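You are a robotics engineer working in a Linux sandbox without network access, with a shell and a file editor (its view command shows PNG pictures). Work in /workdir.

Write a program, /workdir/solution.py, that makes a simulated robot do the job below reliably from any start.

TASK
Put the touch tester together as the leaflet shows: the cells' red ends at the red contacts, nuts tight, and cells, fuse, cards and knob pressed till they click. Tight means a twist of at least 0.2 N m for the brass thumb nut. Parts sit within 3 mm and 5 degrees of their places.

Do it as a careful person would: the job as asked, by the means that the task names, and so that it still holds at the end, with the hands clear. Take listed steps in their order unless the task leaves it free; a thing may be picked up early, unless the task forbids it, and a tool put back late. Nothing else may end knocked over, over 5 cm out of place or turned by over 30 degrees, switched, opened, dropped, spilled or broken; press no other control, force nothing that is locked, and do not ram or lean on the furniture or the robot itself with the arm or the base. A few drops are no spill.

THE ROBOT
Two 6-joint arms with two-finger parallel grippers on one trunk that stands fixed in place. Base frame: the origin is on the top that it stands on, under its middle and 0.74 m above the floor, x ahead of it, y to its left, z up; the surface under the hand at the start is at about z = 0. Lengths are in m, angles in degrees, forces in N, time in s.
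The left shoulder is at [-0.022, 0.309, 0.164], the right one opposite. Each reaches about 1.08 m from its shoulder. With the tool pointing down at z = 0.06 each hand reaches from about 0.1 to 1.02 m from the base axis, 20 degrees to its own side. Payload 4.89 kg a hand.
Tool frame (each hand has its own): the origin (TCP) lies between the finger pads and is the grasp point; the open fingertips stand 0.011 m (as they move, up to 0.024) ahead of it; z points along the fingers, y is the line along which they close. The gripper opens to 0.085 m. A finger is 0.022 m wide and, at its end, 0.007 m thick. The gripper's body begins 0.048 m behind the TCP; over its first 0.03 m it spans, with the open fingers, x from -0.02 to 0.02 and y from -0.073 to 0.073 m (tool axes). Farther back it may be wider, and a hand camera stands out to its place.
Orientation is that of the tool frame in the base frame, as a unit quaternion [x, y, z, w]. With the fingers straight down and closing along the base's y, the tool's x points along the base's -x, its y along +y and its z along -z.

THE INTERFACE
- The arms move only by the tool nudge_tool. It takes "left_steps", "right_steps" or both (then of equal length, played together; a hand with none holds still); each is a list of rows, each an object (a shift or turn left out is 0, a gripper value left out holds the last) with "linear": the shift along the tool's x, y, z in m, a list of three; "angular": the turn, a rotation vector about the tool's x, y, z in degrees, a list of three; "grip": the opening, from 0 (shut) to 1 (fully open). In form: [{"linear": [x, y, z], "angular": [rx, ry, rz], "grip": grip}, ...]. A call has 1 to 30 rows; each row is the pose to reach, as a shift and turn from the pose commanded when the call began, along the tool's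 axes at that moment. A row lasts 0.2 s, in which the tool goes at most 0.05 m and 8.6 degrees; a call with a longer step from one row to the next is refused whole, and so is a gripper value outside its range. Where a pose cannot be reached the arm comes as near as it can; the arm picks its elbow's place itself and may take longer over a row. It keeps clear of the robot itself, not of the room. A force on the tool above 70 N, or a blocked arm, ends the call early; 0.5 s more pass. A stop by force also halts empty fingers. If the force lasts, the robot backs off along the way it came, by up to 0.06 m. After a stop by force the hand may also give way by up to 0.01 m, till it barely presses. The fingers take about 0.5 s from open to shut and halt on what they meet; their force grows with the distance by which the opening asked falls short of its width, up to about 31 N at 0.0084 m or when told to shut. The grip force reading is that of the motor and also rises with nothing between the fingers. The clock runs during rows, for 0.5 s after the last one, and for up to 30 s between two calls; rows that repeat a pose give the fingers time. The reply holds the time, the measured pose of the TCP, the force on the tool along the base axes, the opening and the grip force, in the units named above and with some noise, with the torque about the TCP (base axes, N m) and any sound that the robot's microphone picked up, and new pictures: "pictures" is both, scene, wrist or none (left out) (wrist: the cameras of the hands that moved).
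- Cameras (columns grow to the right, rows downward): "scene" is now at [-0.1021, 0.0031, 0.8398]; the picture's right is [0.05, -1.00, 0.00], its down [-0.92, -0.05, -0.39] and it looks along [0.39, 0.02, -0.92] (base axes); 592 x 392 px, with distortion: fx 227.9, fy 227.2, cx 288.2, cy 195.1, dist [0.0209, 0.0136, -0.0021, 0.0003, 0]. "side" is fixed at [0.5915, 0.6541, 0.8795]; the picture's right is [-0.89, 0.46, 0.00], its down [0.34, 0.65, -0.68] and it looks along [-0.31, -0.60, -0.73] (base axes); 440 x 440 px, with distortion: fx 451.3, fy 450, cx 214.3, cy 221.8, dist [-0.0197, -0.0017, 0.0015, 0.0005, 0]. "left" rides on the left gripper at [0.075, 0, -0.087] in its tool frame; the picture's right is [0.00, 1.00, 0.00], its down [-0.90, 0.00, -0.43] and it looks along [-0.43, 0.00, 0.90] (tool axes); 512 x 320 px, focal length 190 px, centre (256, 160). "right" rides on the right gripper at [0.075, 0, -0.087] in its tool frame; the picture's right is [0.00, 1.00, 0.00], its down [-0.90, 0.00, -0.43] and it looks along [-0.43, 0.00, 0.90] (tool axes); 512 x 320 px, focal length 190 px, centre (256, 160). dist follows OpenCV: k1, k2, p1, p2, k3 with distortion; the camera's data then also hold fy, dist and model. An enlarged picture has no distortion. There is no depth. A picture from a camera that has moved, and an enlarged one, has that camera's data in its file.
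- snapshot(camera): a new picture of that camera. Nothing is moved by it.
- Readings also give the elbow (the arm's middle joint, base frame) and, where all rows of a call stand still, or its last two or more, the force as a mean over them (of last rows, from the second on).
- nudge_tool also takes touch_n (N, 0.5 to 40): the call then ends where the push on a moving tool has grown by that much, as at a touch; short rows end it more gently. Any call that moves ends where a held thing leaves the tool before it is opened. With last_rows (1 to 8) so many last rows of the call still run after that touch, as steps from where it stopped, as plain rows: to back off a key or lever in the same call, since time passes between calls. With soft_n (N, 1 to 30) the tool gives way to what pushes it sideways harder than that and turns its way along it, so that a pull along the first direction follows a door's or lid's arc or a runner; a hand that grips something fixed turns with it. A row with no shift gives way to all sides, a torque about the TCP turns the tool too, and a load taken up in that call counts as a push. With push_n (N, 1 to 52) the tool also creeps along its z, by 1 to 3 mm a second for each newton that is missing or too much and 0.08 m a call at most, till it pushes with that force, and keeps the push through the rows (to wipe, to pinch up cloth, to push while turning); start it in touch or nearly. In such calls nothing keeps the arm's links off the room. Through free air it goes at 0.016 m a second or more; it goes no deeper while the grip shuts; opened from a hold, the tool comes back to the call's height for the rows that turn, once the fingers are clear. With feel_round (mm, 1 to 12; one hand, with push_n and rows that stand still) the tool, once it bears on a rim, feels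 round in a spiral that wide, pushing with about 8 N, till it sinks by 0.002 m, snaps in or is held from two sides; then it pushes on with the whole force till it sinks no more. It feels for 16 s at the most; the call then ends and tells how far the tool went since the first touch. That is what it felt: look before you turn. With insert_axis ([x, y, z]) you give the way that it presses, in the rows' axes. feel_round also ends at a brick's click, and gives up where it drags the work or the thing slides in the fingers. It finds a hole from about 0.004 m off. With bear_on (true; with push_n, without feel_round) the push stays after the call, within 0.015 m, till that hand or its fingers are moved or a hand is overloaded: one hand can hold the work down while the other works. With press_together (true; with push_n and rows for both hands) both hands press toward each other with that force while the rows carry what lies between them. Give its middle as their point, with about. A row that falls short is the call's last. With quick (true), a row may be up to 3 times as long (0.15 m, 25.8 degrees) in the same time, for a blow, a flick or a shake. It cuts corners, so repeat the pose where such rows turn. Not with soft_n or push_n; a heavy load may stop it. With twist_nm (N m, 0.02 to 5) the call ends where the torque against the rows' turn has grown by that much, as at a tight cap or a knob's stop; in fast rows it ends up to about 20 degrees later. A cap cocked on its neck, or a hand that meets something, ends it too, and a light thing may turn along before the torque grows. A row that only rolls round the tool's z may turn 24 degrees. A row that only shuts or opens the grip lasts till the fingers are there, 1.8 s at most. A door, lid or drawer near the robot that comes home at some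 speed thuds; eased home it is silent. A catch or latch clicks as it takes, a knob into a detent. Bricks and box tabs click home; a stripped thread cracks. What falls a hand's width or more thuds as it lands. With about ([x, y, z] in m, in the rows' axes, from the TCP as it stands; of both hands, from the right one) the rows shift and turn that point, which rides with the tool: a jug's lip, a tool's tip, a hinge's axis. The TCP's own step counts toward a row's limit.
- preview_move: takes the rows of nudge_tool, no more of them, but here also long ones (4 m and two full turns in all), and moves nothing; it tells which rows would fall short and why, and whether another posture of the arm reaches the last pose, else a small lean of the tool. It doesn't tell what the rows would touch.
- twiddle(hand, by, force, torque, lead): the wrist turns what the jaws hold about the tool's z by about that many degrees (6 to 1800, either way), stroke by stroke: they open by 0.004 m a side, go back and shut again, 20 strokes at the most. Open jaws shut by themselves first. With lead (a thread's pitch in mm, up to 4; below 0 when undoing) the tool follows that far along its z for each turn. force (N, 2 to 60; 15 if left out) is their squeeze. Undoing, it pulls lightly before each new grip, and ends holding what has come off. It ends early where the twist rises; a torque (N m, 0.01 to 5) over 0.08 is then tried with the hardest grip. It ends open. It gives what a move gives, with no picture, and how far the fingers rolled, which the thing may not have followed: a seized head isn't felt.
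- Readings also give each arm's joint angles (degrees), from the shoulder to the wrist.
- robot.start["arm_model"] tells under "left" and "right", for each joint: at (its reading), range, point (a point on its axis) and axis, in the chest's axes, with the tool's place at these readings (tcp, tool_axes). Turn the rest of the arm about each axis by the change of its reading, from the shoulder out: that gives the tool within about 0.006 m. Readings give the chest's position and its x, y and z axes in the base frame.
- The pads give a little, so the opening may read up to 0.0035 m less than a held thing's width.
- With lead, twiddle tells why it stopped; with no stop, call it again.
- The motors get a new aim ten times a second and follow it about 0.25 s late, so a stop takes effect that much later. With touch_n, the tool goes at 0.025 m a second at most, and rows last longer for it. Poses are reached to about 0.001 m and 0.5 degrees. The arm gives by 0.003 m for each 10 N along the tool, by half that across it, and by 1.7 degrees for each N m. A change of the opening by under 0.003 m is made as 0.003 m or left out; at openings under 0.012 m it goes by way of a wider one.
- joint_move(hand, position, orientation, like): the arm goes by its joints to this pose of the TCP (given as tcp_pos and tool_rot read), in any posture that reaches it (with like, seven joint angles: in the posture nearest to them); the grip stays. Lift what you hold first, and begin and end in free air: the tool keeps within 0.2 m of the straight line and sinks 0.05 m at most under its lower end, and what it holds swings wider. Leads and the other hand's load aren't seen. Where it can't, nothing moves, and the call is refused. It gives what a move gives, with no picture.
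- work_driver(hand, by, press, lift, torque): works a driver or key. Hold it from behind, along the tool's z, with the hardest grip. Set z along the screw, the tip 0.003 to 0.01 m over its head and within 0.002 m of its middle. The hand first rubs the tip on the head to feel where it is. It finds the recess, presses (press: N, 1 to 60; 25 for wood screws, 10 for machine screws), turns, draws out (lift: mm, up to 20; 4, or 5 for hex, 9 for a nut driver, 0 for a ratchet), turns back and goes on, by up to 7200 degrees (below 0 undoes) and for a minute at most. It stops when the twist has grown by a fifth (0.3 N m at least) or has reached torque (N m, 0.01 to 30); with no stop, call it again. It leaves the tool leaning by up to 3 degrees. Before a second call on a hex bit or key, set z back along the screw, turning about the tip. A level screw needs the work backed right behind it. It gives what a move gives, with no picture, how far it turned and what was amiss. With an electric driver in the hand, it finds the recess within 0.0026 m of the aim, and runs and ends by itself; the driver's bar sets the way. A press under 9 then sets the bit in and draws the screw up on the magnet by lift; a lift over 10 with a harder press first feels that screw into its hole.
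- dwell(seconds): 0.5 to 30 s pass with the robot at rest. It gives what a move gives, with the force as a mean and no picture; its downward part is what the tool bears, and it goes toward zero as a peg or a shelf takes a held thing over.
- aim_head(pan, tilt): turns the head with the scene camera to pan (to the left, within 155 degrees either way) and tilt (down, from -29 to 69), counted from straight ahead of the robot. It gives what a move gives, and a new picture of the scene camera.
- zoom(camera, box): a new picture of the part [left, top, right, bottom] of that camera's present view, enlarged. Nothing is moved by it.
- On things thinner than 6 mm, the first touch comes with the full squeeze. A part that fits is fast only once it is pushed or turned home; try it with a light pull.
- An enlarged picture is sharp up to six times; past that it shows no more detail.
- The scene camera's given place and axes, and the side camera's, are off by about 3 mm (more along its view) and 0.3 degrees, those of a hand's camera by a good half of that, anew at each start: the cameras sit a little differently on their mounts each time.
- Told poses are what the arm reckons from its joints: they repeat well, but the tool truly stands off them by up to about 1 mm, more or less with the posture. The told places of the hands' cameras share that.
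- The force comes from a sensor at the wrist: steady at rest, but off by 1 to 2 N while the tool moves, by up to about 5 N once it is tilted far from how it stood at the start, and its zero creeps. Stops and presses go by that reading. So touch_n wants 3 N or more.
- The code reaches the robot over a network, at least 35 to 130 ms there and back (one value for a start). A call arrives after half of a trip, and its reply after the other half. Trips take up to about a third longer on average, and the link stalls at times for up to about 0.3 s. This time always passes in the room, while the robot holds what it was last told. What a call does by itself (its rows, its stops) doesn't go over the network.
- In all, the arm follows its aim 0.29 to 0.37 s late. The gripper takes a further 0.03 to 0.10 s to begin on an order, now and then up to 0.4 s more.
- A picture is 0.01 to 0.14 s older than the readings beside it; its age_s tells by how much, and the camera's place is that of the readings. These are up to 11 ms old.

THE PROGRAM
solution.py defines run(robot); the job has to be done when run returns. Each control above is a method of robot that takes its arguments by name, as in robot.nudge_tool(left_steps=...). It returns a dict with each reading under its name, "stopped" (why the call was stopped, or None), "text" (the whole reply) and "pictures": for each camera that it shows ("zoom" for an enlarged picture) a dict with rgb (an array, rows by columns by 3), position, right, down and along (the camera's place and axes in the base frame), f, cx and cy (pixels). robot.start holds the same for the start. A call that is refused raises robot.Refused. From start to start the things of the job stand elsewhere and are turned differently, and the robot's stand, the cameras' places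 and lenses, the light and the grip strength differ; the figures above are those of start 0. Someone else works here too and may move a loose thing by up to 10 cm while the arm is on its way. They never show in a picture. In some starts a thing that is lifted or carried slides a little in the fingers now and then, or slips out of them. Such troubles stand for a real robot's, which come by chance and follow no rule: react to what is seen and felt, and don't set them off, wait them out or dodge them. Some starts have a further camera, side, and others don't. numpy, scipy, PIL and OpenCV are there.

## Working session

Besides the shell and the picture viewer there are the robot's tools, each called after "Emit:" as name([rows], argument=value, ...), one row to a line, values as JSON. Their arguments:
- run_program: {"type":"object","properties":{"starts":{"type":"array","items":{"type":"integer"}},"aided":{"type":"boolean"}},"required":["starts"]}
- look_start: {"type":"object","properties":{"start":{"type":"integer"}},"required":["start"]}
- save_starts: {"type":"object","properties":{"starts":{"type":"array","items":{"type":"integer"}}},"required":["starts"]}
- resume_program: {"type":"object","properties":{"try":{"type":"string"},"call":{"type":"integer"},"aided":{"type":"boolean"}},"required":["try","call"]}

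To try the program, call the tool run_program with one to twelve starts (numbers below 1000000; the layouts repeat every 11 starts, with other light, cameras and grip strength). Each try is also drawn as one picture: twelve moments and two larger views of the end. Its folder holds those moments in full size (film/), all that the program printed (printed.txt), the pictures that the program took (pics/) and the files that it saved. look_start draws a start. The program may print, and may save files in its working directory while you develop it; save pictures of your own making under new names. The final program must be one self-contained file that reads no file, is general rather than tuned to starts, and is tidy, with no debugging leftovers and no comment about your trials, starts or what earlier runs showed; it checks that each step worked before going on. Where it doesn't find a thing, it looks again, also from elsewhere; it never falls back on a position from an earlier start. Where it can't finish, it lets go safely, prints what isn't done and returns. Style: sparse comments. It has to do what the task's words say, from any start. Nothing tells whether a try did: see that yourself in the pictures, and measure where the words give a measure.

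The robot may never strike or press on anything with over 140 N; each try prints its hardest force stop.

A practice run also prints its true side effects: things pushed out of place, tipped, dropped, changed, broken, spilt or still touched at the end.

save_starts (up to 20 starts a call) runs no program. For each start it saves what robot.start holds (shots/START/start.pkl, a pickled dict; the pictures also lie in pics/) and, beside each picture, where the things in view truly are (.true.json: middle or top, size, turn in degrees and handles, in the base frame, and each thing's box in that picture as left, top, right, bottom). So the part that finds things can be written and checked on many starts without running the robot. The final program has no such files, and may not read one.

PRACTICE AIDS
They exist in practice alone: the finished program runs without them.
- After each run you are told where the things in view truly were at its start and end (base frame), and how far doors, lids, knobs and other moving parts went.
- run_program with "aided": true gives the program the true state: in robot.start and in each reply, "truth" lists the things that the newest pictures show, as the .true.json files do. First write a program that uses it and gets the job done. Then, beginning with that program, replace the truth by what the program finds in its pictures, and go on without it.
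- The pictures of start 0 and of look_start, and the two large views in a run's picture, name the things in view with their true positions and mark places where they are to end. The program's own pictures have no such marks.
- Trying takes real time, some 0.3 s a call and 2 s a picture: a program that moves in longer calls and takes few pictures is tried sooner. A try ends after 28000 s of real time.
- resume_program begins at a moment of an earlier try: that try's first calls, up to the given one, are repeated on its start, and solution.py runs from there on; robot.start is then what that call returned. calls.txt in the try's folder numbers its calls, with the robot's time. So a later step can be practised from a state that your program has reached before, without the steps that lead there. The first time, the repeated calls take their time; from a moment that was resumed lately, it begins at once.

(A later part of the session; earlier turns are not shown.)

Emit:
run_program(starts=[96,97,98,99,100,101,102,103,104,105,106,87], aided=true)

```text
start 96: the program ran to its end; ended at 1407 s after 755 calls; force stops 0; side effects: none; picture: runs/045_start96/film.png
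truly, at the start (base frame, m): touch tester chassis middle [0.229, 0.039, 0.026], turned -10.0 degrees; main board middle [0.096, -0.174, 0.02], turned 117.0 degrees; tester cover middle [0.234, 0.279, 0.014], turned -94.0 degrees; cell middle [0.401, -0.417, 0.009], turned -133.0 degrees; cell middle [0.416, -0.243, 0.009], turned 23.0 degrees; fuse middle [0.383, -0.155, 0.003], turned -159.0 degrees; brass thumb nut middle [0.01, 0.276, 0.007], turned 50.0 degrees; brass thumb nut middle [0.243, 0.55, 0.007], turned -168.0 degrees; round knob middle [0.161, 0.482, 0.008], turned 78.0 degrees; red model card middle [0.308, -0.143, 0.026], turned -90.0 degrees; blue model card middle [0.308, -0.239, 0.026], turned -90.0 degrees; yellow model card middle [0.308, -0.207, 0.026], turned -90.0 degrees; white model card middle [0.308, -0.111, 0.026], turned -90.0 degrees; sealed cragfil carton middle [0.617, -0.385, 0.052], turned -93.0 degrees; sealed cragfil carton middle [0.623, -0.51, 0.052], turned -88.0 degrees; sealed cragfil carton middle [0.621, -0.255, 0.052], turned -89.0 degrees
truly, at the end (base frame, m): touch tester chassis middle [0.228, 0.041, 0.026], turned -11.0 degrees; main board middle [0.233, 0.071, 0.034], turned -11.0 degrees; tester cover middle [0.227, 0.041, 0.05], turned -11.0 degrees; cell middle [0.269, -0.02, 0.021], turned -11.0 degrees; cell middle [0.167, 0.0, 0.021], turned -11.0 degrees; fuse middle [0.218, -0.01, 0.021], turned -11.0 degrees; brass thumb nut middle [0.138, 0.038, 0.046], turned 89.0 degrees; brass thumb nut middle [0.311, 0.005, 0.046], turned 74.0 degrees; round knob middle [0.292, 0.059, 0.049], turned -20.0 degrees; red model card middle [0.184, 0.08, 0.041], turned -12.0 degrees; blue model card middle [0.212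, 0.075, 0.041], turned -11.0 degrees; yellow model card middle [0.239, 0.069, 0.041], turned -11.0 degrees; white model card middle [0.266, 0.064, 0.041], turned -12.0 degrees; sealed ampelvo carton middle [0.619, 0.49, 0.051], turned -88.0 degrees; sealed cragfil carton middle [0.623, -0.51, 0.052], turned -88.0 degrees; sealed ampelvo carton middle [0.615, 0.615, 0.051], turned -90.0 degrees
left 0 setbacks 2 real 1724 []

start 97: the program ran to its end; ended at 1769 s after 1016 calls; force stops 0; side effects: none; picture: runs/045_start97/film.png
truly, at the start (base frame, m): touch tester chassis middle [0.257, 0.155, 0.026], turned 81.0 degrees; main board middle [0.142, -0.101, 0.026], turned -10.0 degrees; tester cover middle [0.247, 0.406, 0.014], turned -96.0 degrees; cell middle [0.126, -0.243, 0.013], turned -18.0 degrees; cell middle [0.47, -0.149, 0.009], turned 165.0 degrees; fuse middle [0.378, -0.039, 0.003], turned 79.0 degrees; brass thumb nut middle [0.217, 0.6, 0.007], turned -49.0 degrees; brass thumb nut middle [0.465, 0.462, 0.007], turned -16.0 degrees; round knob middle [0.323, 0.587, 0.008], turned -56.0 degrees; red model card middle [0.308, -0.038, 0.026], turned -84.0 degrees; blue model card middle [0.318, -0.134, 0.026], turned -84.0 degrees; yellow model card middle [0.315, -0.102, 0.026], turned -84.0 degrees; white model card middle [0.305, -0.007, 0.026], turned -84.0 degrees; tester leaflet middle [0.559, 0.165, 0.133], turned -94.0 degrees; sealed ampelvo carton middle [0.611, 0.46, 0.051], turned -92.0 degrees; sealed ampelvo carton middle [0.619, 0.59, 0.051], turned -88.0 degrees
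truly, at the end (base frame, m): touch tester chassis middle [0.256, 0.155, 0.026], turned 81.0 degrees; main board middle [0.227, 0.159, 0.035], turned 80.0 degrees; tester cover middle [0.256, 0.156, 0.05], turned 81.0 degrees; cell middle [0.315, 0.198, 0.021], turned 81.0 degrees; cell middle [0.299, 0.096, 0.021], turned 81.0 degrees; fuse middle [0.307, 0.147, 0.021], turned -99.0 degrees; brass thumb nut middle [0.289, 0.239, 0.046], turned -147.0 degrees; brass thumb nut middle [0.262, 0.065, 0.046], turned -84.0 degrees; round knob middle [0.237, 0.219, 0.049], turned -108.0 degrees; red model card middle [0.219, 0.111, 0.043], turned -100.0 degrees; blue model card middle [0.224, 0.138, 0.043], turned -99.0 degrees; yellow model card middle [0.228, 0.166, 0.042], turned -99.0 degrees; white model card middle [0.233, 0.194, 0.041], turned -99.0 degrees; sealed ampelvo carton middle [0.611, 0.46, 0.051], turned -92.0 degrees; sealed ampelvo carton middle [0.619, 0.59, 0.051], turned -88.0 degrees; sealed cragfil carton middle [0.623, -0.41, 0.052], turned -88.0 degrees
left 0 setbacks 4 real 2064 []

start 98: the program ran to its end; ended at 1379 s after 766 calls; force stops 0; side effects: none; picture: runs/045_start98/film.png
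truly, at the start (base frame, m): touch tester chassis middle [0.295, -0.161, 0.026], turned -94.0 degrees; main board middle [0.069, -0.584, 0.02], turned 84.0 degrees; tester cover middle [0.224, 0.131, 0.014], turned -110.0 degrees; cell middle [0.301, -0.588, 0.009], turned -41.0 degrees; cell middle [0.471, -0.497, 0.009], turned 83.0 degrees; fuse middle [0.386, -0.306, 0.003], turned -26.0 degrees; brass thumb nut middle [0.209, 0.341, 0.007], turned -160.0 degrees; brass thumb nut middle [0.46, 0.211, 0.007], turned -62.0 degrees; round knob middle [0.168, 0.292, 0.008], turned 54.0 degrees; red model card middle [0.304, -0.35, 0.026], turned -91.0 degrees; blue model card middle [0.303, -0.446, 0.026], turned -91.0 degrees; yellow model card middle [0.304, -0.414, 0.026], turned -91.0 degrees; white model card middle [0.304, -0.319, 0.026], turned -91.0 degrees; tester leaflet middle [0.553, -0.156, 0.133], turned -79.0 degrees; sealed cragfil carton middle [0.621, -0.455, 0.052], turned -89.0 degrees; slotted card holder middle [0.304, -0.382, 0.009], turned -91.0 degrees
truly, at the end (base frame, m): touch tester chassis middle [0.294, -0.161, 0.026], turned -94.0 degrees; main board middle [0.324, -0.162, 0.034], turned -94.0 degrees; tester cover middle [0.294, -0.161, 0.05], turned -94.0 degrees; cell middle [0.246, -0.106, 0.021], turned -94.0 degrees; cell middle [0.239, -0.21, 0.021], turned -93.0 degrees; fuse middle [0.242, -0.158, 0.021], turned -94.0 degrees; brass thumb nut middle [0.28, -0.072, 0.046], turned 144.0 degrees; brass thumb nut middle [0.269, -0.248, 0.046], turned 144.0 degrees; round knob middle [0.32, -0.222, 0.049], turned 160.0 degrees; red model card middle [0.328, -0.112, 0.041], turned -94.0 degrees; blue model card middle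 [0.326, -0.14, 0.041], turned -94.0 degrees; yellow model card middle [0.324, -0.168, 0.041], turned -94.0 degrees; white model card middle [0.322, -0.196, 0.041], turned -94.0 degrees; sealed cragfil carton middle [0.617, -0.585, 0.052], turned -93.0 degrees; sealed cragfil carton middle [0.621, -0.455, 0.052], turned -89.0 degrees; slotted card holder middle [0.304, -0.382, 0.009], turned -90.0 degrees
left 0 setbacks 0 real 1682 []

start 99: the program ran to its end; ended at 1343 s after 718 calls; force stops 0; side effects: none; picture: runs/045_start99/film.png
truly, at the start (base frame, m): touch tester chassis middle [0.29, -0.072, 0.026], turned 2.0 degrees; main board middle [0.388, -0.285, 0.018], turned 83.0 degrees; tester cover middle [0.19, 0.16, 0.014], turned -80.0 degrees; cell middle [0.349, -0.478, 0.009], turned 29.0 degrees; cell middle [0.434, -0.414, 0.009], turned 166.0 degrees; brass thumb nut middle [0.171, 0.34, 0.007], turned 112.0 degrees; brass thumb nut middle [0.262, 0.338, 0.007], turned 140.0 degrees; round knob middle [0.218, 0.45, 0.008], turned -176.0 degrees; red model card middle [0.308, -0.242, 0.026], turned -90.0 degrees; blue model card middle [0.308, -0.338, 0.026], turned -90.0 degrees; yellow model card middle [0.308, -0.306, 0.026], turned -90.0 degrees; white model card middle [0.308, -0.211, 0.026], turned -90.0 degrees; sealed cragfil carton middle [0.617, -0.485, 0.052], turned -92.0 degrees; sealed cragfil carton middle [0.623, -0.61, 0.052], turned -88.0 degrees; tester leaflet middle [0.583, -0.031, 0.133], turned -81.0 degrees; sealed cragfil carton middle [0.621, -0.355, 0.052], turned -89.0 degrees
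truly, at the end (base frame, m): touch tester chassis middle [0.29, -0.071, 0.026], turned 2.0 degrees; main board middle [0.289, -0.041, 0.034], turned 2.0 degrees; tester cover middle [0.29, -0.071, 0.05], turned 2.0 degrees; cell middle [0.344, -0.121, 0.021], turned 2.0 degrees; cell middle [0.24, -0.125, 0.021], turned 2.0 degrees; brass thumb nut middle [0.378, -0.088, 0.046], turned 102.0 degrees; brass thumb nut middle [0.202, -0.094, 0.046], turned 74.0 degrees; round knob middle [0.349, -0.039, 0.049], turned 151.0 degrees; red model card middle [0.239, -0.043, 0.041], turned 1.0 degrees; blue model card middle [0.267, -0.042, 0.041], turned 2.0 degrees; yellow model card middle [0.295, -0.041, 0.041], turned 2.0 degrees; white model card middle [0.323, -0.04, 0.041], turned 2.0 degrees; sealed ampelvo carton middle [0.615, 0.515, 0.051], turned -90.0 degrees; sealed cragfil carton middle [0.617, -0.485, 0.052], turned -92.0 degrees; sealed cragfil carton middle [0.623, -0.61, 0.052], turned -88.0 degrees; cell rest middle [0.253, -0.425, 0.007], turned -90.0 degrees
left 0 setbacks 0 real 1678 []

start 100: the program ran to its end; ended at 1393 s after 723 calls; force stops 0; side effects: none; picture: runs/045_start100/film.png
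truly, at the start (base frame, m): touch tester chassis middle [0.218, 0.006, 0.026], turned -18.0 degrees; main board middle [0.04, -0.215, 0.028], turned -3.0 degrees; tester cover middle [0.218, 0.249, 0.014], turned -88.0 degrees; cell middle [0.288, -0.458, 0.009], turned -126.0 degrees; cell middle [0.345, -0.406, 0.009], turned 40.0 degrees; fuse middle [0.362, -0.248, 0.003], turned 127.0 degrees; brass thumb nut middle [0.288, 0.418, 0.007], turned -91.0 degrees; brass thumb nut middle [0.24, 0.515, 0.007], turned -4.0 degrees; round knob middle [0.349, 0.426, 0.008], turned -157.0 degrees; red model card middle [0.247, -0.183, 0.026], turned -87.0 degrees; blue model card middle [0.252, -0.278, 0.026], turned -87.0 degrees; yellow model card middle [0.25, -0.246, 0.026], turned -87.0 degrees; white model card middle [0.246, -0.151, 0.026], turned -87.0 degrees; sealed cragfil carton middle [0.571, -0.305, 0.052], turned -89.0 degrees; sealed cragfil carton middle [0.567, -0.435, 0.052], turned -92.0 degrees; tester leaflet middle [0.514, 0.012, 0.133], turned -104.0 degrees
truly, at the end (base frame, m): touch tester chassis middle [0.217, 0.008, 0.026], turned -19.0 degrees; tester cover middle [0.217, 0.008, 0.05], turned -19.0 degrees; cell middle [0.249, -0.058, 0.021], turned -19.0 degrees; cell middle [0.151, -0.023, 0.021], turned -19.0 degrees; fuse middle [0.2, -0.041, 0.021], turned -19.0 degrees; brass thumb nut middle [0.294, -0.04, 0.046], turned -174.0 degrees; brass thumb nut middle [0.128, 0.019, 0.046], turned -126.0 degrees; round knob middle [0.284, 0.017, 0.049], turned 127.0 degrees; red model card middle [0.18, 0.053, 0.041], turned -20.0 degrees; blue model card middle [0.206, 0.044, 0.041], turned -20.0 degrees; yellow model card middle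 [0.233, 0.034, 0.041], turned -19.0 degrees; white model card middle [0.259, 0.025, 0.041], turned -19.0 degrees; sealed ampelvo carton middle [0.565, 0.565, 0.051], turned -90.0 degrees; sealed cragfil carton middle [0.573, -0.56, 0.052], turned -88.0 degrees; sealed ampelvo carton middle [0.569, 0.44, 0.051], turned -88.0 degrees; sealed cragfil carton middle [0.567, -0.435, 0.052], turned -92.0 degrees
left 0 setbacks 2 real 1703 []

start 101: the program ran to its end; ended at 1238 s after 709 calls; force stops 0; side effects: none; picture: runs/045_start101/film.png
truly, at the start (base frame, m): touch tester chassis middle [0.308, 0.058, 0.026], turned -82.0 degrees; main board middle [0.083, -0.174, 0.026], turned -84.0 degrees; tester cover middle [0.309, 0.31, 0.014], turned -7.0 degrees; cell middle [0.16, -0.343, 0.009], turned 65.0 degrees; cell middle [0.254, -0.208, 0.009], turned 116.0 degrees; fuse middle [0.293, -0.132, 0.003], turned -85.0 degrees; brass thumb nut middle [0.355, 0.555, 0.007], turned 74.0 degrees; brass thumb nut middle [0.376, 0.473, 0.007], turned 126.0 degrees; round knob middle [0.199, 0.441, 0.008], turned -107.0 degrees; red model card middle [0.387, -0.147, 0.026], turned -82.0 degrees; blue model card middle [0.401, -0.242, 0.026], turned -82.0 degrees; yellow model card middle [0.396, -0.21, 0.026], turned -82.0 degrees; white model card middle [0.382, -0.116, 0.026], turned -82.0 degrees; sealed cragfil carton middle [0.621, -0.255, 0.052], turned -89.0 degrees; tester leaflet middle [0.559, 0.029, 0.133], turned -94.0 degrees; sealed ampelvo carton middle [0.611, 0.36, 0.051], turned -92.0 degrees
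truly, at the end (base frame, m): touch tester chassis middle [0.307, 0.059, 0.026], turned -81.0 degrees; main board middle [0.336, 0.064, 0.034], turned -81.0 degrees; tester cover middle [0.306, 0.06, 0.05], turned -81.0 degrees; cell middle [0.247, 0.103, 0.021], turned -81.0 degrees; cell middle [0.263, 0.0, 0.021], turned -81.0 degrees; fuse middle [0.255, 0.052, 0.021], turned -81.0 degrees; brass thumb nut middle [0.274, 0.143, 0.046], turned -30.0 degrees; brass thumb nut middle [0.3, -0.031, 0.046], turned 17.0 degrees; round knob middle [0.345, 0.005, 0.049], turned -165.0 degrees; red model card middle [0.329, 0.114, 0.041], turned -82.0 degrees; blue model card middle [0.333, 0.086, 0.041], turned -82.0 degrees; yellow model card middle [0.337, 0.059, 0.041], turned -82.0 degrees; white model card middle [0.341, 0.031, 0.041], turned -82.0 degrees; sealed ampelvo carton middle [0.619, 0.49, 0.051], turned -88.0 degrees; sealed cragfil carton middle [0.623, -0.51, 0.052], turned -88.0 degrees; sealed ampelvo carton middle [0.615, 0.615, 0.051], turned -90.0 degrees
left 0 setbacks 0 real 1602 []

start 102: the program ran to its end; ended at 1428 s after 789 calls; force stops 0; side effects: none; picture: runs/045_start102/film.png
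truly, at the start (base frame, m): touch tester chassis middle [0.3, 0.01, 0.026], turned -91.0 degrees; main board middle [0.111, -0.165, 0.018], turned -88.0 degrees; tester cover middle [0.329, 0.267, 0.014], turned -13.0 degrees; cell middle [0.189, -0.377, 0.009], turned 67.0 degrees; cell middle [0.323, -0.445, 0.011], turned -66.0 degrees; fuse middle [0.434, -0.132, 0.003], turned 59.0 degrees; brass thumb nut middle [0.062, 0.19, 0.007], turned 105.0 degrees; brass thumb nut middle [0.22, 0.449, 0.007], turned 23.0 degrees; round knob middle [0.116, 0.317, 0.008], turned 15.0 degrees; red model card middle [0.322, -0.204, 0.026], turned -88.0 degrees; blue model card middle [0.326, -0.3, 0.026], turned -88.0 degrees; yellow model card middle [0.324, -0.268, 0.026], turned -88.0 degrees; white model card middle [0.32, -0.173, 0.026], turned -88.0 degrees; tester leaflet middle [0.574, -0.006, 0.133], turned -89.0 degrees; cell rest middle [0.362, -0.388, 0.007], turned -81.0 degrees; sealed cragfil carton middle [0.617, -0.435, 0.052], turned -92.0 degrees
truly, at the end (base frame, m): touch tester chassis middle [0.298, 0.011, 0.026], turned -91.0 degrees; main board middle [0.329, 0.011, 0.034], turned -91.0 degrees; tester cover middle [0.299, 0.012, 0.05], turned -91.0 degrees; cell middle [0.247, 0.065, 0.021], turned -91.0 degrees; cell middle [0.245, -0.039, 0.021], turned -92.0 degrees; fuse middle [0.246, 0.013, 0.021], turned 89.0 degrees; brass thumb nut middle [0.28, 0.1, 0.046], turned 114.0 degrees; brass thumb nut middle [0.276, -0.076, 0.046], turned -83.0 degrees; round knob middle [0.327, -0.049, 0.049], turned 1.0 degrees; red model card middle [0.33, 0.061, 0.041], turned -91.0 degrees; blue model card middle [0.329, 0.034, 0.041], turned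 -91.0 degrees; yellow model card middle [0.329, 0.005, 0.041], turned -92.0 degrees; white model card middle [0.328, -0.023, 0.041], turned -91.0 degrees; sealed ampelvo carton middle [0.615, 0.565, 0.051], turned -90.0 degrees; cell rest middle [0.362, -0.388, 0.007], turned -81.0 degrees; sealed cragfil carton middle [0.623, -0.56, 0.052], turned -88.0 degrees
left 0 setbacks 2 real 1746 []

start 103: the program ran to its end; ended at 1508 s after 860 calls; force stops 0; side effects: none; picture: runs/045_start103/film.png
truly, at the start (base frame, m): touch tester chassis middle [0.306, -0.057, 0.026], turned 178.0 degrees; main board middle [0.068, -0.134, 0.028], turned -146.0 degrees; tester cover middle [0.198, 0.223, 0.014], turned -171.0 degrees; cell middle [0.303, -0.42, 0.013], turned -3.0 degrees; cell middle [0.402, -0.4, 0.009], turned 12.0 degrees; fuse middle [0.358, -0.265, 0.003], turned -152.0 degrees; brass thumb nut middle [0.194, 0.394, 0.007], turned -33.0 degrees; brass thumb nut middle [0.319, 0.423, 0.007], turned -95.0 degrees; round knob middle [0.403, 0.342, 0.008], turned 100.0 degrees; red model card middle [0.3, -0.245, 0.026], turned -94.0 degrees; blue model card middle [0.294, -0.34, 0.026], turned -94.0 degrees; yellow model card middle [0.296, -0.308, 0.026], turned -94.0 degrees; white model card middle [0.302, -0.214, 0.026], turned -94.0 degrees; tester leaflet middle [0.592, -0.062, 0.133], turned -84.0 degrees; sealed cragfil carton middle [0.617, -0.485, 0.052], turned -92.0 degrees; sealed cragfil carton middle [0.623, -0.61, 0.052], turned -88.0 degrees
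truly, at the end (base frame, m): touch tester chassis middle [0.306, -0.055, 0.026], turned 177.0 degrees; main board middle [0.304, -0.085, 0.034], turned 177.0 degrees; tester cover middle [0.306, -0.055, 0.05], turned 178.0 degrees; cell middle [0.256, -0.001, 0.021], turned 177.0 degrees; cell middle [0.36, -0.006, 0.021], turned 177.0 degrees; brass thumb nut middle [0.395, -0.039, 0.046], turned -80.0 degrees; brass thumb nut middle [0.219, -0.031, 0.046], turned -173.0 degrees; round knob middle [0.245, -0.082, 0.049], turned 79.0 degrees; red model card middle [0.355, -0.088, 0.041], turned -2.0 degrees; blue model card middle [0.327, -0.086, 0.041], turned -2.0 degrees; yellow model card middle [0.299, -0.085, 0.041], turned -3.0 degrees; white model card middle [0.271, -0.084, 0.041], turned -3.0 degrees; sealed ampelvo carton middle [0.615, 0.515, 0.051], turned -90.0 degrees; sealed cragfil carton middle [0.617, -0.485, 0.052], turned -92.0 degrees; cell rest middle [0.287, -0.417, 0.007], turned -96.0 degrees; sealed cragfil carton middle [0.623, -0.61, 0.052], turned -88.0 degrees
left 0 setbacks 2 real 1813 []

start 104: the program ran to its end; ended at 1321 s after 733 calls; force stops 0; side effects: none; picture: runs/045_start104/film.png
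truly, at the start (base frame, m): touch tester chassis middle [0.175, -0.152, 0.026], turned -168.0 degrees; main board middle [0.199, -0.512, 0.031], turned 4.0 degrees; tester cover middle [0.244, 0.132, 0.014], turned -102.0 degrees; cell middle [0.231, -0.612, 0.009], turned 132.0 degrees; cell middle [0.336, -0.578, 0.009], turned 18.0 degrees; fuse middle [0.347, -0.464, 0.003], turned -13.0 degrees; brass thumb nut middle [0.071, 0.237, 0.007], turned 60.0 degrees; brass thumb nut middle [0.32, 0.313, 0.007], turned 165.0 degrees; round knob middle [0.383, 0.223, 0.008], turned 109.0 degrees; red model card middle [0.362, -0.235, 0.026], turned -88.0 degrees; blue model card middle [0.365, -0.331, 0.026], turned -88.0 degrees; yellow model card middle [0.364, -0.299, 0.026], turned -88.0 degrees; white model card middle [0.36, -0.204, 0.026], turned -88.0 degrees; tester leaflet middle [0.531, -0.146, 0.133], turned -88.0 degrees; cell rest middle [0.207, -0.525, 0.007], turned -101.0 degrees; slotted card holder middle [0.363, -0.268, 0.009], turned -88.0 degrees
truly, at the end (base frame, m): touch tester chassis middle [0.174, -0.152, 0.026], turned -167.0 degrees; main board middle [0.181, -0.181, 0.034], turned -167.0 degrees; tester cover middle [0.174, -0.152, 0.05], turned -167.0 degrees; cell middle [0.112, -0.113, 0.021], turned -167.0 degrees; cell middle [0.213, -0.09, 0.021], turned -167.0 degrees; fuse middle [0.163, -0.102, 0.021], turned 13.0 degrees; brass thumb nut middle [0.256, -0.113, 0.046], turned 52.0 degrees; brass thumb nut middle [0.084, -0.153, 0.046], turned 52.0 degrees; round knob middle [0.122, -0.195, 0.049], turned 75.0 degrees; red model card middle [0.229, -0.17, 0.041], turned 13.0 degrees; blue model card middle [0.202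, -0.176, 0.041], turned 13.0 degrees; yellow model card middle [0.175, -0.182, 0.041], turned 13.0 degrees; white model card middle [0.148, -0.189, 0.041], turned 13.0 degrees; sealed cragfil carton middle [0.617, -0.585, 0.052], turned -92.0 degrees; sealed cragfil carton middle [0.621, -0.455, 0.052], turned -89.0 degrees; sealed ampelvo carton middle [0.615, 0.415, 0.051], turned -90.0 degrees
left 0 setbacks 0 real 1666 []

start 105: the program ran to its end; ended at 1314 s after 721 calls; force stops 0; side effects: none; picture: runs/045_start105/film.png
truly, at the start (base frame, m): touch tester chassis middle [0.296, -0.053, 0.026], turned -100.0 degrees; main board middle [0.087, -0.216, 0.031], turned -170.0 degrees; tester cover middle [0.329, 0.231, 0.014], turned 90.0 degrees; cell middle [0.355, -0.543, 0.009], turned -104.0 degrees; cell middle [0.428, -0.395, 0.009], turned 78.0 degrees; fuse middle [0.385, -0.245, 0.003], turned 77.0 degrees; brass thumb nut middle [0.096, 0.298, 0.007], turned 39.0 degrees; brass thumb nut middle [0.173, 0.187, 0.007], turned -100.0 degrees; round knob middle [0.192, 0.453, 0.008], turned 48.0 degrees; red model card middle [0.308, -0.242, 0.026], turned -90.0 degrees; blue model card middle [0.308, -0.338, 0.026], turned -90.0 degrees; yellow model card middle [0.308, -0.306, 0.026], turned -90.0 degrees; white model card middle [0.308, -0.211, 0.026], turned -90.0 degrees; tester leaflet middle [0.588, -0.051, 0.133], turned -87.0 degrees; sealed cragfil carton middle [0.623, -0.61, 0.052], turned -88.0 degrees; sealed cragfil carton middle [0.617, -0.485, 0.052], turned -92.0 degrees
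truly, at the end (base frame, m): touch tester chassis middle [0.295, -0.053, 0.026], turned -100.0 degrees; main board middle [0.325, -0.058, 0.034], turned -100.0 degrees; tester cover middle [0.296, -0.053, 0.05], turned -100.0 degrees; cell middle [0.253, 0.007, 0.021], turned -99.0 degrees; cell middle [0.235, -0.095, 0.021], turned -100.0 degrees; fuse middle [0.244, -0.044, 0.021], turned 80.0 degrees; brass thumb nut middle [0.261, -0.136, 0.046], turned 32.0 degrees; brass thumb nut middle [0.29, 0.037, 0.046], turned -176.0 degrees; round knob middle [0.315, -0.117, 0.049], turned -46.0 degrees; red model card middle [0.333, -0.008, 0.041], turned -99.0 degrees; blue model card middle [0.329, -0.036, 0.041], turned -99.0 degrees; yellow model card middle [0.324, -0.063, 0.041], turned -100.0 degrees; white model card middle [0.32, -0.091, 0.041], turned -99.0 degrees; sealed ampelvo carton middle [0.615, 0.515, 0.051], turned -90.0 degrees; sealed cragfil carton middle [0.617, -0.485, 0.052], turned -92.0 degrees; sealed cragfil carton middle [0.623, -0.61, 0.052], turned -88.0 degrees
left 0 setbacks 0 real 1685 []

start 106: the program ran to its end; ended at 1480 s after 830 calls; force stops 0; side effects: none; picture: runs/045_start106/film.png
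truly, at the start (base frame, m): touch tester chassis middle [0.22, 0.141, 0.026], turned -84.0 degrees; main board middle [0.124, -0.093, 0.025], turned -174.0 degrees; tester cover middle [0.297, 0.407, 0.014], turned 77.0 degrees; cell middle [0.11, -0.201, 0.009], turned 25.0 degrees; cell middle [0.249, -0.305, 0.009], turned -34.0 degrees; fuse middle [0.247, -0.076, 0.008], turned 0.0 degrees; brass thumb nut middle [0.257, 0.572, 0.007], turned 31.0 degrees; brass thumb nut middle [0.339, 0.57, 0.007], turned -79.0 degrees; round knob middle [0.382, 0.62, 0.008], turned 126.0 degrees; red model card middle [0.373, 0.02, 0.026], turned -90.0 degrees; blue model card middle [0.372, -0.076, 0.026], turned -90.0 degrees; yellow model card middle [0.372, -0.044, 0.026], turned -90.0 degrees; white model card middle [0.373, 0.051, 0.026], turned -90.0 degrees; tester leaflet middle [0.531, 0.162, 0.133], turned -87.0 degrees; sealed cragfil carton middle [0.621, -0.155, 0.052], turned -89.0 degrees; slotted card holder middle [0.372, -0.013, 0.009], turned -90.0 degrees
truly, at the end (base frame, m): touch tester chassis middle [0.218, 0.142, 0.026], turned -84.0 degrees; main board middle [0.247, 0.145, 0.034], turned -84.0 degrees; tester cover middle [0.217, 0.142, 0.05], turned -84.0 degrees; cell middle [0.171, 0.085, 0.021], turned -84.0 degrees; cell middle [0.16, 0.188, 0.021], turned -84.0 degrees; fuse middle [0.166, 0.136, 0.021], turned -84.0 degrees; brass thumb nut middle [0.207, 0.052, 0.046], turned -104.0 degrees; brass thumb nut middle [0.188, 0.227, 0.046], turned 168.0 degrees; round knob middle [0.253, 0.086, 0.049], turned 10.0 degrees; red model card middle [0.242, 0.195, 0.041], turned -84.0 degrees; blue model card middle [0.245, 0.167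, 0.041], turned -84.0 degrees; yellow model card middle [0.248, 0.139, 0.041], turned -84.0 degrees; white model card middle [0.251, 0.112, 0.041], turned -84.0 degrees; sealed ampelvo carton middle [0.611, 0.46, 0.051], turned -92.0 degrees; sealed ampelvo carton middle [0.619, 0.59, 0.051], turned -88.0 degrees; sealed cragfil carton middle [0.623, -0.41, 0.052], turned -88.0 degrees
left 0 setbacks 3 real 1809 []

start 87: the program ran to its end; ended at 1461 s after 745 calls; force stops 0; side effects: none; picture: runs/045_start87/film.png
truly, at the start (base frame, m): touch tester chassis middle [0.295, -0.161, 0.026], turned -94.0 degrees; main board middle [0.069, -0.584, 0.02], turned 84.0 degrees; tester cover middle [0.224, 0.131, 0.014], turned -110.0 degrees; cell middle [0.301, -0.588, 0.009], turned -41.0 degrees; cell middle [0.471, -0.497, 0.009], turned 83.0 degrees; fuse middle [0.386, -0.306, 0.003], turned -26.0 degrees; brass thumb nut middle [0.209, 0.341, 0.007], turned -160.0 degrees; brass thumb nut middle [0.46, 0.211, 0.007], turned -62.0 degrees; round knob middle [0.168, 0.292, 0.008], turned 54.0 degrees; red model card middle [0.304, -0.35, 0.026], turned -91.0 degrees; blue model card middle [0.303, -0.446, 0.026], turned -91.0 degrees; yellow model card middle [0.304, -0.414, 0.026], turned -91.0 degrees; white model card middle [0.304, -0.319, 0.026], turned -91.0 degrees; tester leaflet middle [0.553, -0.156, 0.133], turned -79.0 degrees; sealed cragfil carton middle [0.621, -0.455, 0.052], turned -89.0 degrees; sealed ampelvo carton middle [0.611, 0.16, 0.051], turned -92.0 degrees
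truly, at the end (base frame, m): touch tester chassis middle [0.293, -0.161, 0.026], turned -94.0 degrees; main board middle [0.323, -0.163, 0.034], turned -94.0 degrees; tester cover middle [0.293, -0.161, 0.05], turned -94.0 degrees; cell middle [0.245, -0.105, 0.021], turned -94.0 degrees; cell middle [0.238, -0.209, 0.021], turned -94.0 degrees; fuse middle [0.241, -0.157, 0.021], turned -94.0 degrees; brass thumb nut middle [0.28, -0.072, 0.046], turned 145.0 degrees; brass thumb nut middle [0.267, -0.247, 0.046], turned 144.0 degrees; round knob middle [0.319, -0.223, 0.049], turned 153.0 degrees; red model card middle [0.326, -0.113, 0.041], turned -94.0 degrees; blue model card middle [0.324, -0.141, 0.041], turned -94.0 degrees; yellow model card middle [0.323, -0.169, 0.041], turned -94.0 degrees; white model card middle [0.321, -0.197, 0.041], turned -94.0 degrees; sealed cragfil carton middle [0.617, -0.585, 0.052], turned -93.0 degrees; sealed cragfil carton middle [0.621, -0.455, 0.052], turned -89.0 degrees; slotted card holder middle [0.304, -0.382, 0.009], turned -90.0 degrees
left 0 setbacks 0 real 1761 []
```

```bash
cd /workdir; cut -c1-210 runs/045_start97/log.txt | grep -v "unit moved"
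```

```text
 [84] inspect chassis left True [256.8 154.8   0. ] [ 0.  -0.  80.6] err [-0.2 -0.2 -0.3]
## 0 board
 [92] inspect board right True [143.4 -99.9   8.1] [  1.   -5.6 -10.3] err [-0.4  0.9 -0. ]
  plan ('direct', 'left', 'w38.1', 'g0 t6') 0s at [-269.7   70.4    8.1] [ -3.2  -5.4 -90.9]
 [103] took left w38.1/38.0 lean 6 c6
  [105] nudge_tool | stopped in row 5 (left hand): the held thing left the tool; the commanded pose is now the measured one
Trying again: the left arm was stopped on its way: stopped in row 5 (left hand): the held thing left the tool; the commanded pose is now the measured one.
   (touch ['[ 0.4 -0.1 -0.5] F [ 0.  -0.3  0.3]', ''] w [0.0, 85.1] )
 [122] search board [145. -85.  26.] up [ 0.1  -0.01  0.99] true [([146.0, -86.0, 26.0], -4.0, 6)]
 [128] inspect board right True [146.8 -85.1   8.4] [-0.1 -5.8 -4.2] err [-1.   1.   0.2]
  plan ('direct', 'right', 'w38.1', 'g0 t4') 0s at [-254.6   69.5    8.4] [ -4.2  -4.8 -84.7]
 [137] took right w38.1/38.0 lean 6 c4
 [156] gauge 0.72 slide [ 0.4  0.  -0.2] [ 0.1 -0.4  0.2] err [-0.2  0.3  0.9]
  [161] nudge_tool | the right tool went since the first touch: [0.0005, -0.0018, -0.0003] / stopped in row 4 (right hand): it sank and bears again, or is held from two sides; the commanded pose is now the meas
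 [161] insert True touch [0.  0.3 5.5] F [0.1 0.1 0.2] end [ 0.9 -1.5  0.1] F [-0.9 -1.2  7.2] 
 [167] observe [-0.2 -0.5  0.6] [ 0.2 -0.1  0. ]
== s1 167
## 1 cell
 [174] inspect cell right True [ 125.  -242.4   12.5] [  0.1   0.5 -18.2] err [-1.4  0.8 -0.5]
  plan ('stage', 'right', 'w64.4', 'g41 t15') 16s at [-413.6   66.3   12.6] [  0.3   0.3 -98.9]
 [183] took right w64.35005732714896/64.7 lean 20 c15
 [187] gauge 0.82 slide [-0.   0.3  1.4] [-0.  -0.2 -0. ] err [ 0.3  0.3 -0.5]
 [191] laid down at [ 358. -237.]
 [197] inspect cell right True [ 470.3 -149.     9. ] [  0.   -0.  164.6] err [ 0.7 -0.1  0. ]
  plan ('direct', 'right', 'w18.0', 'g0 t9') 0s at [-265.8 -259.4    9.7] [-0.1  0.1 83.9]
 [206] took right w18/18.2 lean 0 c9
 [216] gauge 0.82 slide [-0.5 -0.  -0.1] [-0.   0.2  0.1] err [-0.7 -0.2  0.3]
 [220] insert True touch [ 0.2 -0.3  3.1] F [ 0.6  0.8 -4.6] end [ 0.2 -0.3  3.1] F [ 0.6  0.8 -4.6] 
  [231] nudge_tool | heard: snap
 [234] pressed right h -0.4 clicked True
== s2 234
## 2 cell
 [240] inspect cell right True [ 361.2 -241.3    9. ] [  -0.    -0.  -149.6] err [0.5 0.9 0. ]
  plan ('direct', 'right', 'w18.0', 'g0 t1') 0s at [-374.8 -166.7    9.4] [-0.000e+00  1.000e-01  1.297e+02]
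 [249] took right w18/18.2 lean 0 c1
 [259] gauge 0.85 slide [-0.1 -0.   0.5] [-0.   0.3  0.1] err [0.1 0.1 0.6]
 [263] insert True touch [0.3 0.2 3.6] F [ 0.1  0.2 -3.7] end [0.3 0.2 3.6] F [ 0.1  0.2 -3.7] 
  [274] nudge_tool | heard: snap
 [277] pressed right h -0.5 clicked True
== s3 277
## 3 fuse
 [283] inspect fuse right True [379.6 -28.2   2.3] [ 77.3  63.7 -77.3] err [-0.3  1.  -0.7]
  plan ('pass', 'right', 'w19.0', 'g0 t7') 1s at [-161.3 -150.7    2.7] [-126.5    1.9  126.6]
 [292] took right w19/18.8 lean 0 c7
 [299] gauge 0.63 slide [-0.2  0.  -0.3] [ 0.1 -2.  -0. ] err [ 0.9  0.8 -0.5]
 [311] passed w5.3
  [313] nudge_tool | stopped in row 13 (left hand): the held thing left the tool; the commanded pose is now the measured one
Trying again: the left arm was stopped on its way: stopped in row 13 (left hand): the held thing left the tool; the commanded pose is now the measured one.
   (touch ['[141.8 -96.3 108.5] F [-0.6 -1.4  2.4]', '[-0.6 -0.3 -0.5] F [ 0.  -0.2  0.7]'] w [0.0, 28.1] )
 [327] search fuse [321. 100.  17.] up [0. 1. 0.] true [([321.0, 101.0, 18.0], -17.0, 90)]
 [333] inspect fuse left True [318.2  90.6  17.4] [ 17.6 118.2 118.2] err [ 0.1 -0.9 -0.6]
  plan ('stage', 'left', 'w19.9', 'g41 t29') 4s at [-54.1 -70.6  17.5] [72.6 63.8 63.6]
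 [342] took left w19.850083917979862/20.1 lean 38 c29
 [346] gauge 0.65 slide [ 0.3 -0.1 -0.9] [ 0.2 -1.5 -0.3] err [0.8 0.2 2.6]
 [350] laid down at [ 337. -236.]
 [359] inspect fuse right True [ 328.3 -227.5    2.3] [ 46.4  81.1 -46.4] err [ 0.3  1.  -0.7]
  plan ('pass', 'right', 'w19.0', 'g0 t3') 1s at [-366.2 -132.6    2.8] [ 104.1   37.7 -104.2]
 [368] took right w19/18.8 lean 0 c3
 [374] gauge 0.67 slide [0.2 0.  0.3] [ 0.2 -0.3 -0.1] err [-0.   0.2 -0.1]
 [386] passed w5.3
 [396] gauge 0.58 slide [ 1.2 -0.1  0.7] [-0.  -9.1 -0. ] err [-0.2 -0.6  1.7]
 [400] insert True touch [0.6 0.1 4.9] F [ 1.  -0.6 -0.1] end [0.6 0.1 4.9] F [ 1.  -0.6 -0.1] 
  [411] nudge_tool | heard: snap
 [414] pressed left h 1.1 clicked True
== s4 414
## 4 cover
 [421] inspect cover left True [247.6 406.9   0. ] [ -0.   -0.  -96.1] err [0.6 0.9 0. ]
  plan ('stage', 'left', 'w64.0', 'g43 t19') 1s at [ 2.478e+02  5.030e+01 -1.000e-01] [  -0.    -0.2 -176.8]
 [430] took left w64/64.0 lean 30 c19
 [438] gauge 0.71 slide [-0. -0.  0.] [ 0.1 -0.3 -0. ] err [ 0.4 -0.5  0.1]
 [442] laid down at [ 360. -355.]
 [452] inspect cover right True [ 360.1 -328.2    0. ] [ 0.  -0.   0.3] err [0.1 0.8 0. ]
  plan ('direct', 'right', 'w11.6', 'g0 t5') 0s at [-4.598e+02 -1.785e+02  4.000e-01] [ -0.1  -0.1 -80.5]
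 [464] took right w11.6/11.6 lean 0 c5
 [484] gauge 0.92 slide [0.1 0.  2.5] [0.2 0.1 0. ] err [-0.6  0.2  0.6]
 [488] insert True touch [ 0.3  0.  -0. ] F [ 0.4 -0.2 -1.9] end [ 0.3  0.  -0. ] F [ 0.4 -0.2 -1.9] 
 [494] observe [ 1.  -0.1 -0.4] [ 0.1 -0.2 -0.4]
== s5 494
## 5 nut
 [504] inspect nut left True [464.5 461.3   3.5] [-4.5 -1.7 -1.4] err [-0.7 -0.2  3.4]
  plan ('direct', 'left', 'w25.4', 'g0 t8') 0s at [ 335.4 -155.3    3.1] [ -5.    1.7 -82.1]
  [513] nudge_tool | stopped in row 7 (left hand): the held thing left the tool; the commanded pose is now the measured one
Trying again: the nut slipped out of the fingers.
   (touch ['[ 0.3  0.1 -0.1] F [0.  0.3 0.4]', '[ 0.3  0.  -0. ] F [ 0.4 -0.2 -1.9]'] w [0.0, 25.1] )
 [527] search nut [451. 494.   7.] up [ 0.  0. -1.] true [([217.0, 600.0, 7.0], -49.0, 0), ([450.0, 493.0, 7.0], 65.0, 180)]
 [533] inspect nut left True [450.9 495.1  14. ] [179.8   8.7  -0. ] err [0.9 2.1 0. ]
  plan ('pass', 'left', 'w25.4', 'g0 t0') 2s at [ 366.6 -136.5   13.6] [ 1.425e+02 -1.097e+02  1.000e-01]
 [542] took left w25.4/25.7 lean 0 c0
 [550] gauge 0.49 slide [ 0.4 -0.   0.6] [ 0.1 -2.2  0.4] err [-0.1 -0.4 -0.2]
 [561] passed w25.7
 [569] pin at [-0.9 -0.4  0. ] [ 0.  0. -0.]
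 [573] gauge 0.86 slide [-1.   0.  -1.2] [-0.   0.5 -0.4] err [-0.1  0.9 -0.5]
 [577] insert True touch [-0.1 -0.1  5.9] F [ 0.9 -0.8  0.5] end [-0.1 -0.1  5.9] F [ 0.9 -0.8  0.5] 
 [586] observe [-0.9 -0.4  6.3] [-0.   0.3 -0.4]
  [590] twiddle | fingers rolled: 900.0 / strokes: 6
 [595] observe [-0.9 -0.3  3.6] [ 0.1  0.4 -4. ]
  [599] twiddle | fingers rolled: 900.0 / strokes: 6
 [604] observe [-0.8 -0.3  1. ] [ 0.2  0.3 -4.3]
  [608] twiddle | fingers rolled: 345.0 / strokes: 4 / stopped: the twist at the wrist rose to the torque asked for
 [613] observe [-1.1 -0.4  0.6] [0.2 0.6 0.4]
  [617] twiddle | fingers rolled: 8.0 / strokes: 2 / stopped: the twist at the wrist rose to the torque asked for
 [622] observe [-1.1 -0.4  0.6] [0.1 0.6 0.1]
== s6 622
## 6 nut
 [632] inspect nut left True [217.3 600.5   0. ] [ 0.   0.  -3.5] err [0.3 0.5 0. ]
  plan ('direct', 'left', 'w25.4', 'g1 t11') 1s at [431.  115.9  -0.5] [ -0.2  -0.1 -83.5]
 [641] took left w25.4/25.7 lean 10 c11
 [648] pin at [-0.8  0.5  0. ] [ 0. -0.  0.]
 [652] gauge 0.72 slide [ 0.4 -0.   0.2] [0.5 0.8 0.4] err [ 0.2 -0.5 -0.3]
 [656] insert True touch [ 0.6 -0.1  5.8] F [ 1.   0.5 -0.8] end [ 0.6 -0.1  5.8] F [ 1.   0.5 -0.8] 
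 [665] observe [-0.2  1.   6.7] [0.9 1.  0.7]
  [669] twiddle | fingers rolled: 900.0 / strokes: 6
 [674] observe [-0.7  1.2  3.3] [ 0.1 -0.6 -3.9]
  [678] twiddle | fingers rolled: 900.0 / strokes: 6
 [683] observe [-0.2 -0.1 -0. ] [ 0.5  0.9 -3.8]
  [687] twiddle | fingers rolled: 345.0 / strokes: 4 / stopped: the twist at the wrist rose to the torque asked for
 [692] observe [-0.6  0.7 -0.1] [ 0.2 -1.  -2.3]
  [696] twiddle | fingers rolled: 0.0 / strokes: 2 / stopped: the twist at the wrist rose to the torque asked for
 [701] observe [-0.5  0.2 -0.4] [ 0.7  1.1 -0.7]
== s7 701
## 7 red card
 [710] inspect red card right True [307.9 -37.3   4.9] [ -0.   -0.  -84.1] err [-0.1  0.7 -0.1]
  plan ('direct', 'left', 'w8.1', 'g0 t7') 0s at [-182.3  -83.3    4.6] [-3.000e-01 -1.000e-01 -1.646e+02]
 [721] took left w8.1/7.9 lean 0 c7
 [731] gauge 0.79 slide [-0.2 -0.   0.2] [ 0.3  0.1 -0.1] err [ 0.1 -0.7  0.2]
 [735] insert True touch [ 0.4 -0.4  7. ] F [ 3.1 -2.6 -1.4] end [ 0.4 -0.4  7. ] F [ 3.1 -2.6 -1.4] 
  [745] nudge_tool | heard: snap
 [748] pressed left h 0.7 clicked True
== s8 748
## 8 blue card
 [758] inspect blue card right True [ 317.9 -132.6    5.4] [ -0.   -0.  -84.1] err [-0.1  0.4  0.5]
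  plan ('direct', 'left', 'w8.1', 'g0 t3') 0s at [-274.2 -108.5    5.9] [-1.000e-01 -3.000e-01 -1.647e+02]
 [770] took left w8.1/7.9 lean 0 c3
 [780] gauge 0.80 slide [ 0.5 -0.   3.8] [ 0.1 -0.2 -0. ] err [ 0.1 -0.8  0.9]
 [784] insert True touch [ 0.5 -0.9  7.3] F [ 1.3  0.8 -0.2] end [ 0.5 -0.9  7.3] F [ 1.3  0.8 -0.2] 
  [794] nudge_tool | heard: snap
 [801] pressed left h -0.1 clicked True
== s9 801
## 9 yellow card
 [810] inspect yellow card right True [ 314.4 -100.9    5.3] [ -0.   -0.  -84.1] err [-0.6  0.1  0.3]
  plan ('direct', 'left', 'w8.1', 'g0 t2') 0s at [-243.5  -99.9    5.7] [   0.    -0.5 -164.7]
 [822] took left w8.1/7.9 lean 0 c2
 [832] gauge 0.82 slide [ 0.3  0.  -0.3] [ 0.3 -0.  -0. ] err [ 0.8 -0.2  0.3]
 [836] insert True touch [ 0.8 -0.6  7.7] F [2.3 0.3 0.8] end [ 0.8 -0.6  7.7] F [2.3 0.3 0.8] 
  [846] nudge_tool | heard: snap
 [849] pressed left h 0.6 clicked True
== s10 849
## 10 white card
 [858] inspect white card right True [304.6  -5.    5.1] [-0.   0.  95.7] err [-0.4  1.   0.1]
  plan ('direct', 'left', 'w8.1', 'g0 t1') 0s at [-150.5  -74.1    5.5] [-0.3  0.  15. ]
 [870] took left w8.1/7.9 lean 0 c1
 [880] gauge 0.73 slide [ 0.7  0.  -0.7] [ 0.1  0.1 -0.1] err [ 0.6 -0.7  0. ]
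 [884] insert True touch [ 1.2 -0.5  6.4] F [ 2.2 -3.  -1.2] end [ 1.2 -0.5  6.4] F [ 2.2 -3.  -1.2] 
  [894] nudge_tool | heard: snap
 [897] pressed left h 0.4 clicked True
== s11 897
## 11 knob
 [904] inspect knob left True [323.7 587.2   0. ] [-0.  -0.  37.2] err [0.7 0.2 0. ]
  plan ('direct', 'left', 'w21.7', 'g0 t4') 1s at [ 4.367e+02  2.400e+00 -1.000e-01] [ -0.3  -0.1 -43.6]
 [913] took left w21.7/21.5 lean 0 c4
  [915] nudge_tool | stopped in row 6 (left hand): the held thing left the tool; the commanded pose is now the measured one
Trying again: the left arm was stopped on its way: stopped in row 6 (left hand): the held thing left the tool; the commanded pose is now the measured one.
   (touch ['[-0.3  0.1 -0.7] F [ 1.5 -1.  -0.9]', '[ 0.2  0.3 -0.2] F [ 0.7 -0.4  0.5]'] w [0.0, 34.7] )
 [929] search knob [225. 378.   8.] up [-0. -0. -1.] true [([224.0, 378.0, 8.0], -67.0, 180)]
preview: left hand would fall short: row 8 (row 8: the arm would meet the robot's body; short by 0.003 m and 0.0 degrees; no clear posture reaches the last pose from her
preview: left hand would fall short: row 8 (row 8: the arm would meet the robot's body; short by 0.003 m and 0.0 degrees; no clear posture reaches the last pose from her
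preview: left hand would fall short: row 10 (row 10: the arm would meet the robot's body; short by 0.004 m and 0.0 degrees; no clear posture reaches the last pose from h
 [938] inspect knob left True [224.5 378.4  16.1] [180.   1.   0.] err [0.5 0.4 0. ]
  plan ('slide', 'left', 'w0.0', 'g2 t19') 10s at [214.8  66.9  15.6] [ 137.6 -115.7    0.3]
 [947] slid left to [226.1 375.   16.4] [-1.799e+02 -1.200e+00 -1.000e-01] wanted [225.9 374.7  16.1] [180.   1.   0.] F [ 2.4 -0.5 -1.9]
 [953] inspect knob left True [226.2 374.8  16.1] [-179.9   -5.6   -0. ] err [0.2 0.8 0. ]
  plan ('pass', 'right', 'w21.7', 'g15 t42') 6s at [211.5  64.6  15.6] [ 140.5 -112.2    0.3]
 [966] took right w21.7/20.1 lean 38 c42
 [974] gauge 0.54 slide [-0.3 -0.1 -0.3] [ 0.1  0.3 -0.1] err [ 0.6  0.9 -0.5]
 [983] passed w22.1
 [989] pin at [ 0.1  0.2 -0. ] [ 0. -0.  0.]
 [993] gauge 0.79 slide [0.3 0.  0.5] [ 0.1 -0.2  0. ] err [ 0.3 -1.4 -0.1]
  [998] nudge_tool | the left tool went since the first touch: [0.002, -0.0034, -0.0134] / heard: snap / stopped in row 4 (left hand): it sank and bears again, or is held from two sides; the commanded pose is n
 [998] insert True touch [-0.3  0.1  9.6] F [ 1.2 -0.6 -0.1] end [ 2.2 -3.2 -4. ] F [ 0.6 -0.2  6.7] heard: snap
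 [1011] pressed left h -0.3 clicked True
== s12 1011
   (touch ['[ 0.3 -0.5 -0.3] F [ 1.1 -1.1 -0.3]', '[ 0.4 -0.3 -0.4] F [-0.6 -0.8 -1.4]'] w [0.0, 29.0] )
```

```bash
cd /workdir; for s in 96 100 102 103 106; do echo "--- $s"; grep -B3 -A0 "^Trying" runs/045_start$s/log.txt | cut -c1-170; done
```

```text
--- 96
## 4 cover
 [291] inspect cover left True [233.8 279.7   0. ] [  0.   -0.  -93.7] err [-0.2  0.7  0. ]
  plan ('direct', 'left', 'w11.6', 'g3 t19') 0s at [-39.1 237.8  -0.7] [ -0.3  -0.  -83.2]
Trying again: the cover is no longer where it was.
--
## 5 nut
 [354] inspect nut left True [  8.5 276.1   0. ] [-0.  -0.   5.3] err [-1.5  0.1  0. ]
  plan ('direct', 'right', 'w25.4', 'g8 t15') 2s at [-2.601e+02  1.936e+02  1.000e-01] [-0.2  0.1 15.8]
Trying again: there is no way to the nut.
--- 100
## 0 board
 [98] inspect board right True [  42.3 -214.4   10.4] [ 0.9 -7.8 -2.5] err [-0.1  0.4  0.1]
  plan ('direct', 'left', 'w38.1', 'g8 t16') 0s at [-100.8 -264.5   10.4] [ 2.1 -7.6 15.2]
Trying again: there is no way to the board.
   (touch ['', ''] w [52.4, 85.3] )
 [109] inspect board right True [  42.3 -214.5   10.2] [ 0.9 -7.9 -2.5] err [-0.2  0.2 -0.1]
  plan ('direct', 'left', 'w38.1', 'g29 t32') 0s at [-100.8 -264.7   10.2] [ 2.1 -7.7 15.2]
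Trying again: there is no way to the board.
--- 102
  plan ('direct', 'right', 'w38.1', 'g1 t10') 0s at [ 179.7 -184.1    0. ] [0.  0.  2.7]
 [107] took right w38.1/38.1 lean 10 c10
  [109] nudge_tool | stopped in row 12 (right hand): the held thing left the tool; the commanded pose is now the measured one
Trying again: the right arm was stopped on its way: stopped in row 12 (right hand): the held thing left the tool; the commanded pose is now the measured one.
--
  plan ('direct', 'right', 'w18.0', 'g13 t39') 5s at [ 390.5 -101.5   10.2] [-1.000e-01 -2.000e-01  1.589e+02]
 [186] took right w18/17.9 lean 33 c39
  [188] nudge_tool | stopped in row 10 (right hand): the held thing left the tool; the commanded pose is now the measured one
Trying again: the right arm was stopped on its way: stopped in row 10 (right hand): the held thing left the tool; the commanded pose is now the measured one.
--- 103
## 2 cell
 [181] inspect cell right True [ 303.3 -419.8   12.3] [ 0.   0.4 -2.9] err [-0.1  0.2 -0.7]
  plan ('direct', 'right', 'w18.0', 'g11 t53') 17s at [-12.2 362.7  13. ] [ -0.9  -0.2 179.5]
Trying again: the fingers met something beside the cell.
--
  plan ('direct', 'right', 'w18.0', 'g1 t7') 1s at [187.5 -49.3   9.6] [-0.  -0.2 62.4]
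 [237] took right w18/18.1 lean 10 c7
  [239] nudge_tool | stopped in row 5 (right hand): the held thing left the tool; the commanded pose is now the measured one
Trying again: the right arm was stopped on its way: stopped in row 5 (right hand): the held thing left the tool; the commanded pose is now the measured one.
--- 106
 [255] slid right to [247.9 -73.1   7.6] [ 19.1 100.  -17.1] wanted [252.5 -70.1   7.4] [ 19.3  99.7 -16.9] F [-0.3 -0.4 -0.6]
 [261] inspect fuse right True [246.  -74.2   6.7] [ 19.9  99.2 -17.4] err [-1.   0.9 -0.1]
  plan ('pass', 'right', 'w19.0', 'g0 t91') 8s at [217.4   4.1   7.3] [-53.1  89.4  43.4]
Trying again: the fingers met something beside the fuse.
--
  plan ('pass', 'right', 'w19.0', 'g0 t1') 1s at [291.4  84.4   3.4] [ 23.3  87.7 -22.9]
 [309] took right w19/18.7 lean 0 c1
 [316] gauge 0.64 slide [ 0.1  0.1 -0.7] [  0.2 -10.4  -0.4] err [ 0.1 -0.  -1.3]
Trying again: the fuse was missed in passing it on.
   (touch ['[ 193.1 -282.5   85.1] F [0.6 1.3 2.1]', '[-0.2  0.4  0.4] F [-0.6 -0.3  0.2]'] w [13.9, 18.7] )
 [333] gauge 0.64 slide [ 0.8  0.1 -0.2] [ 0.1 -2.4 -0.5] err [-0.4  0.2 -0.6]
 [337] laid down at [ 333. -144.]
Trying again: the fuse would not go into its seat.
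```

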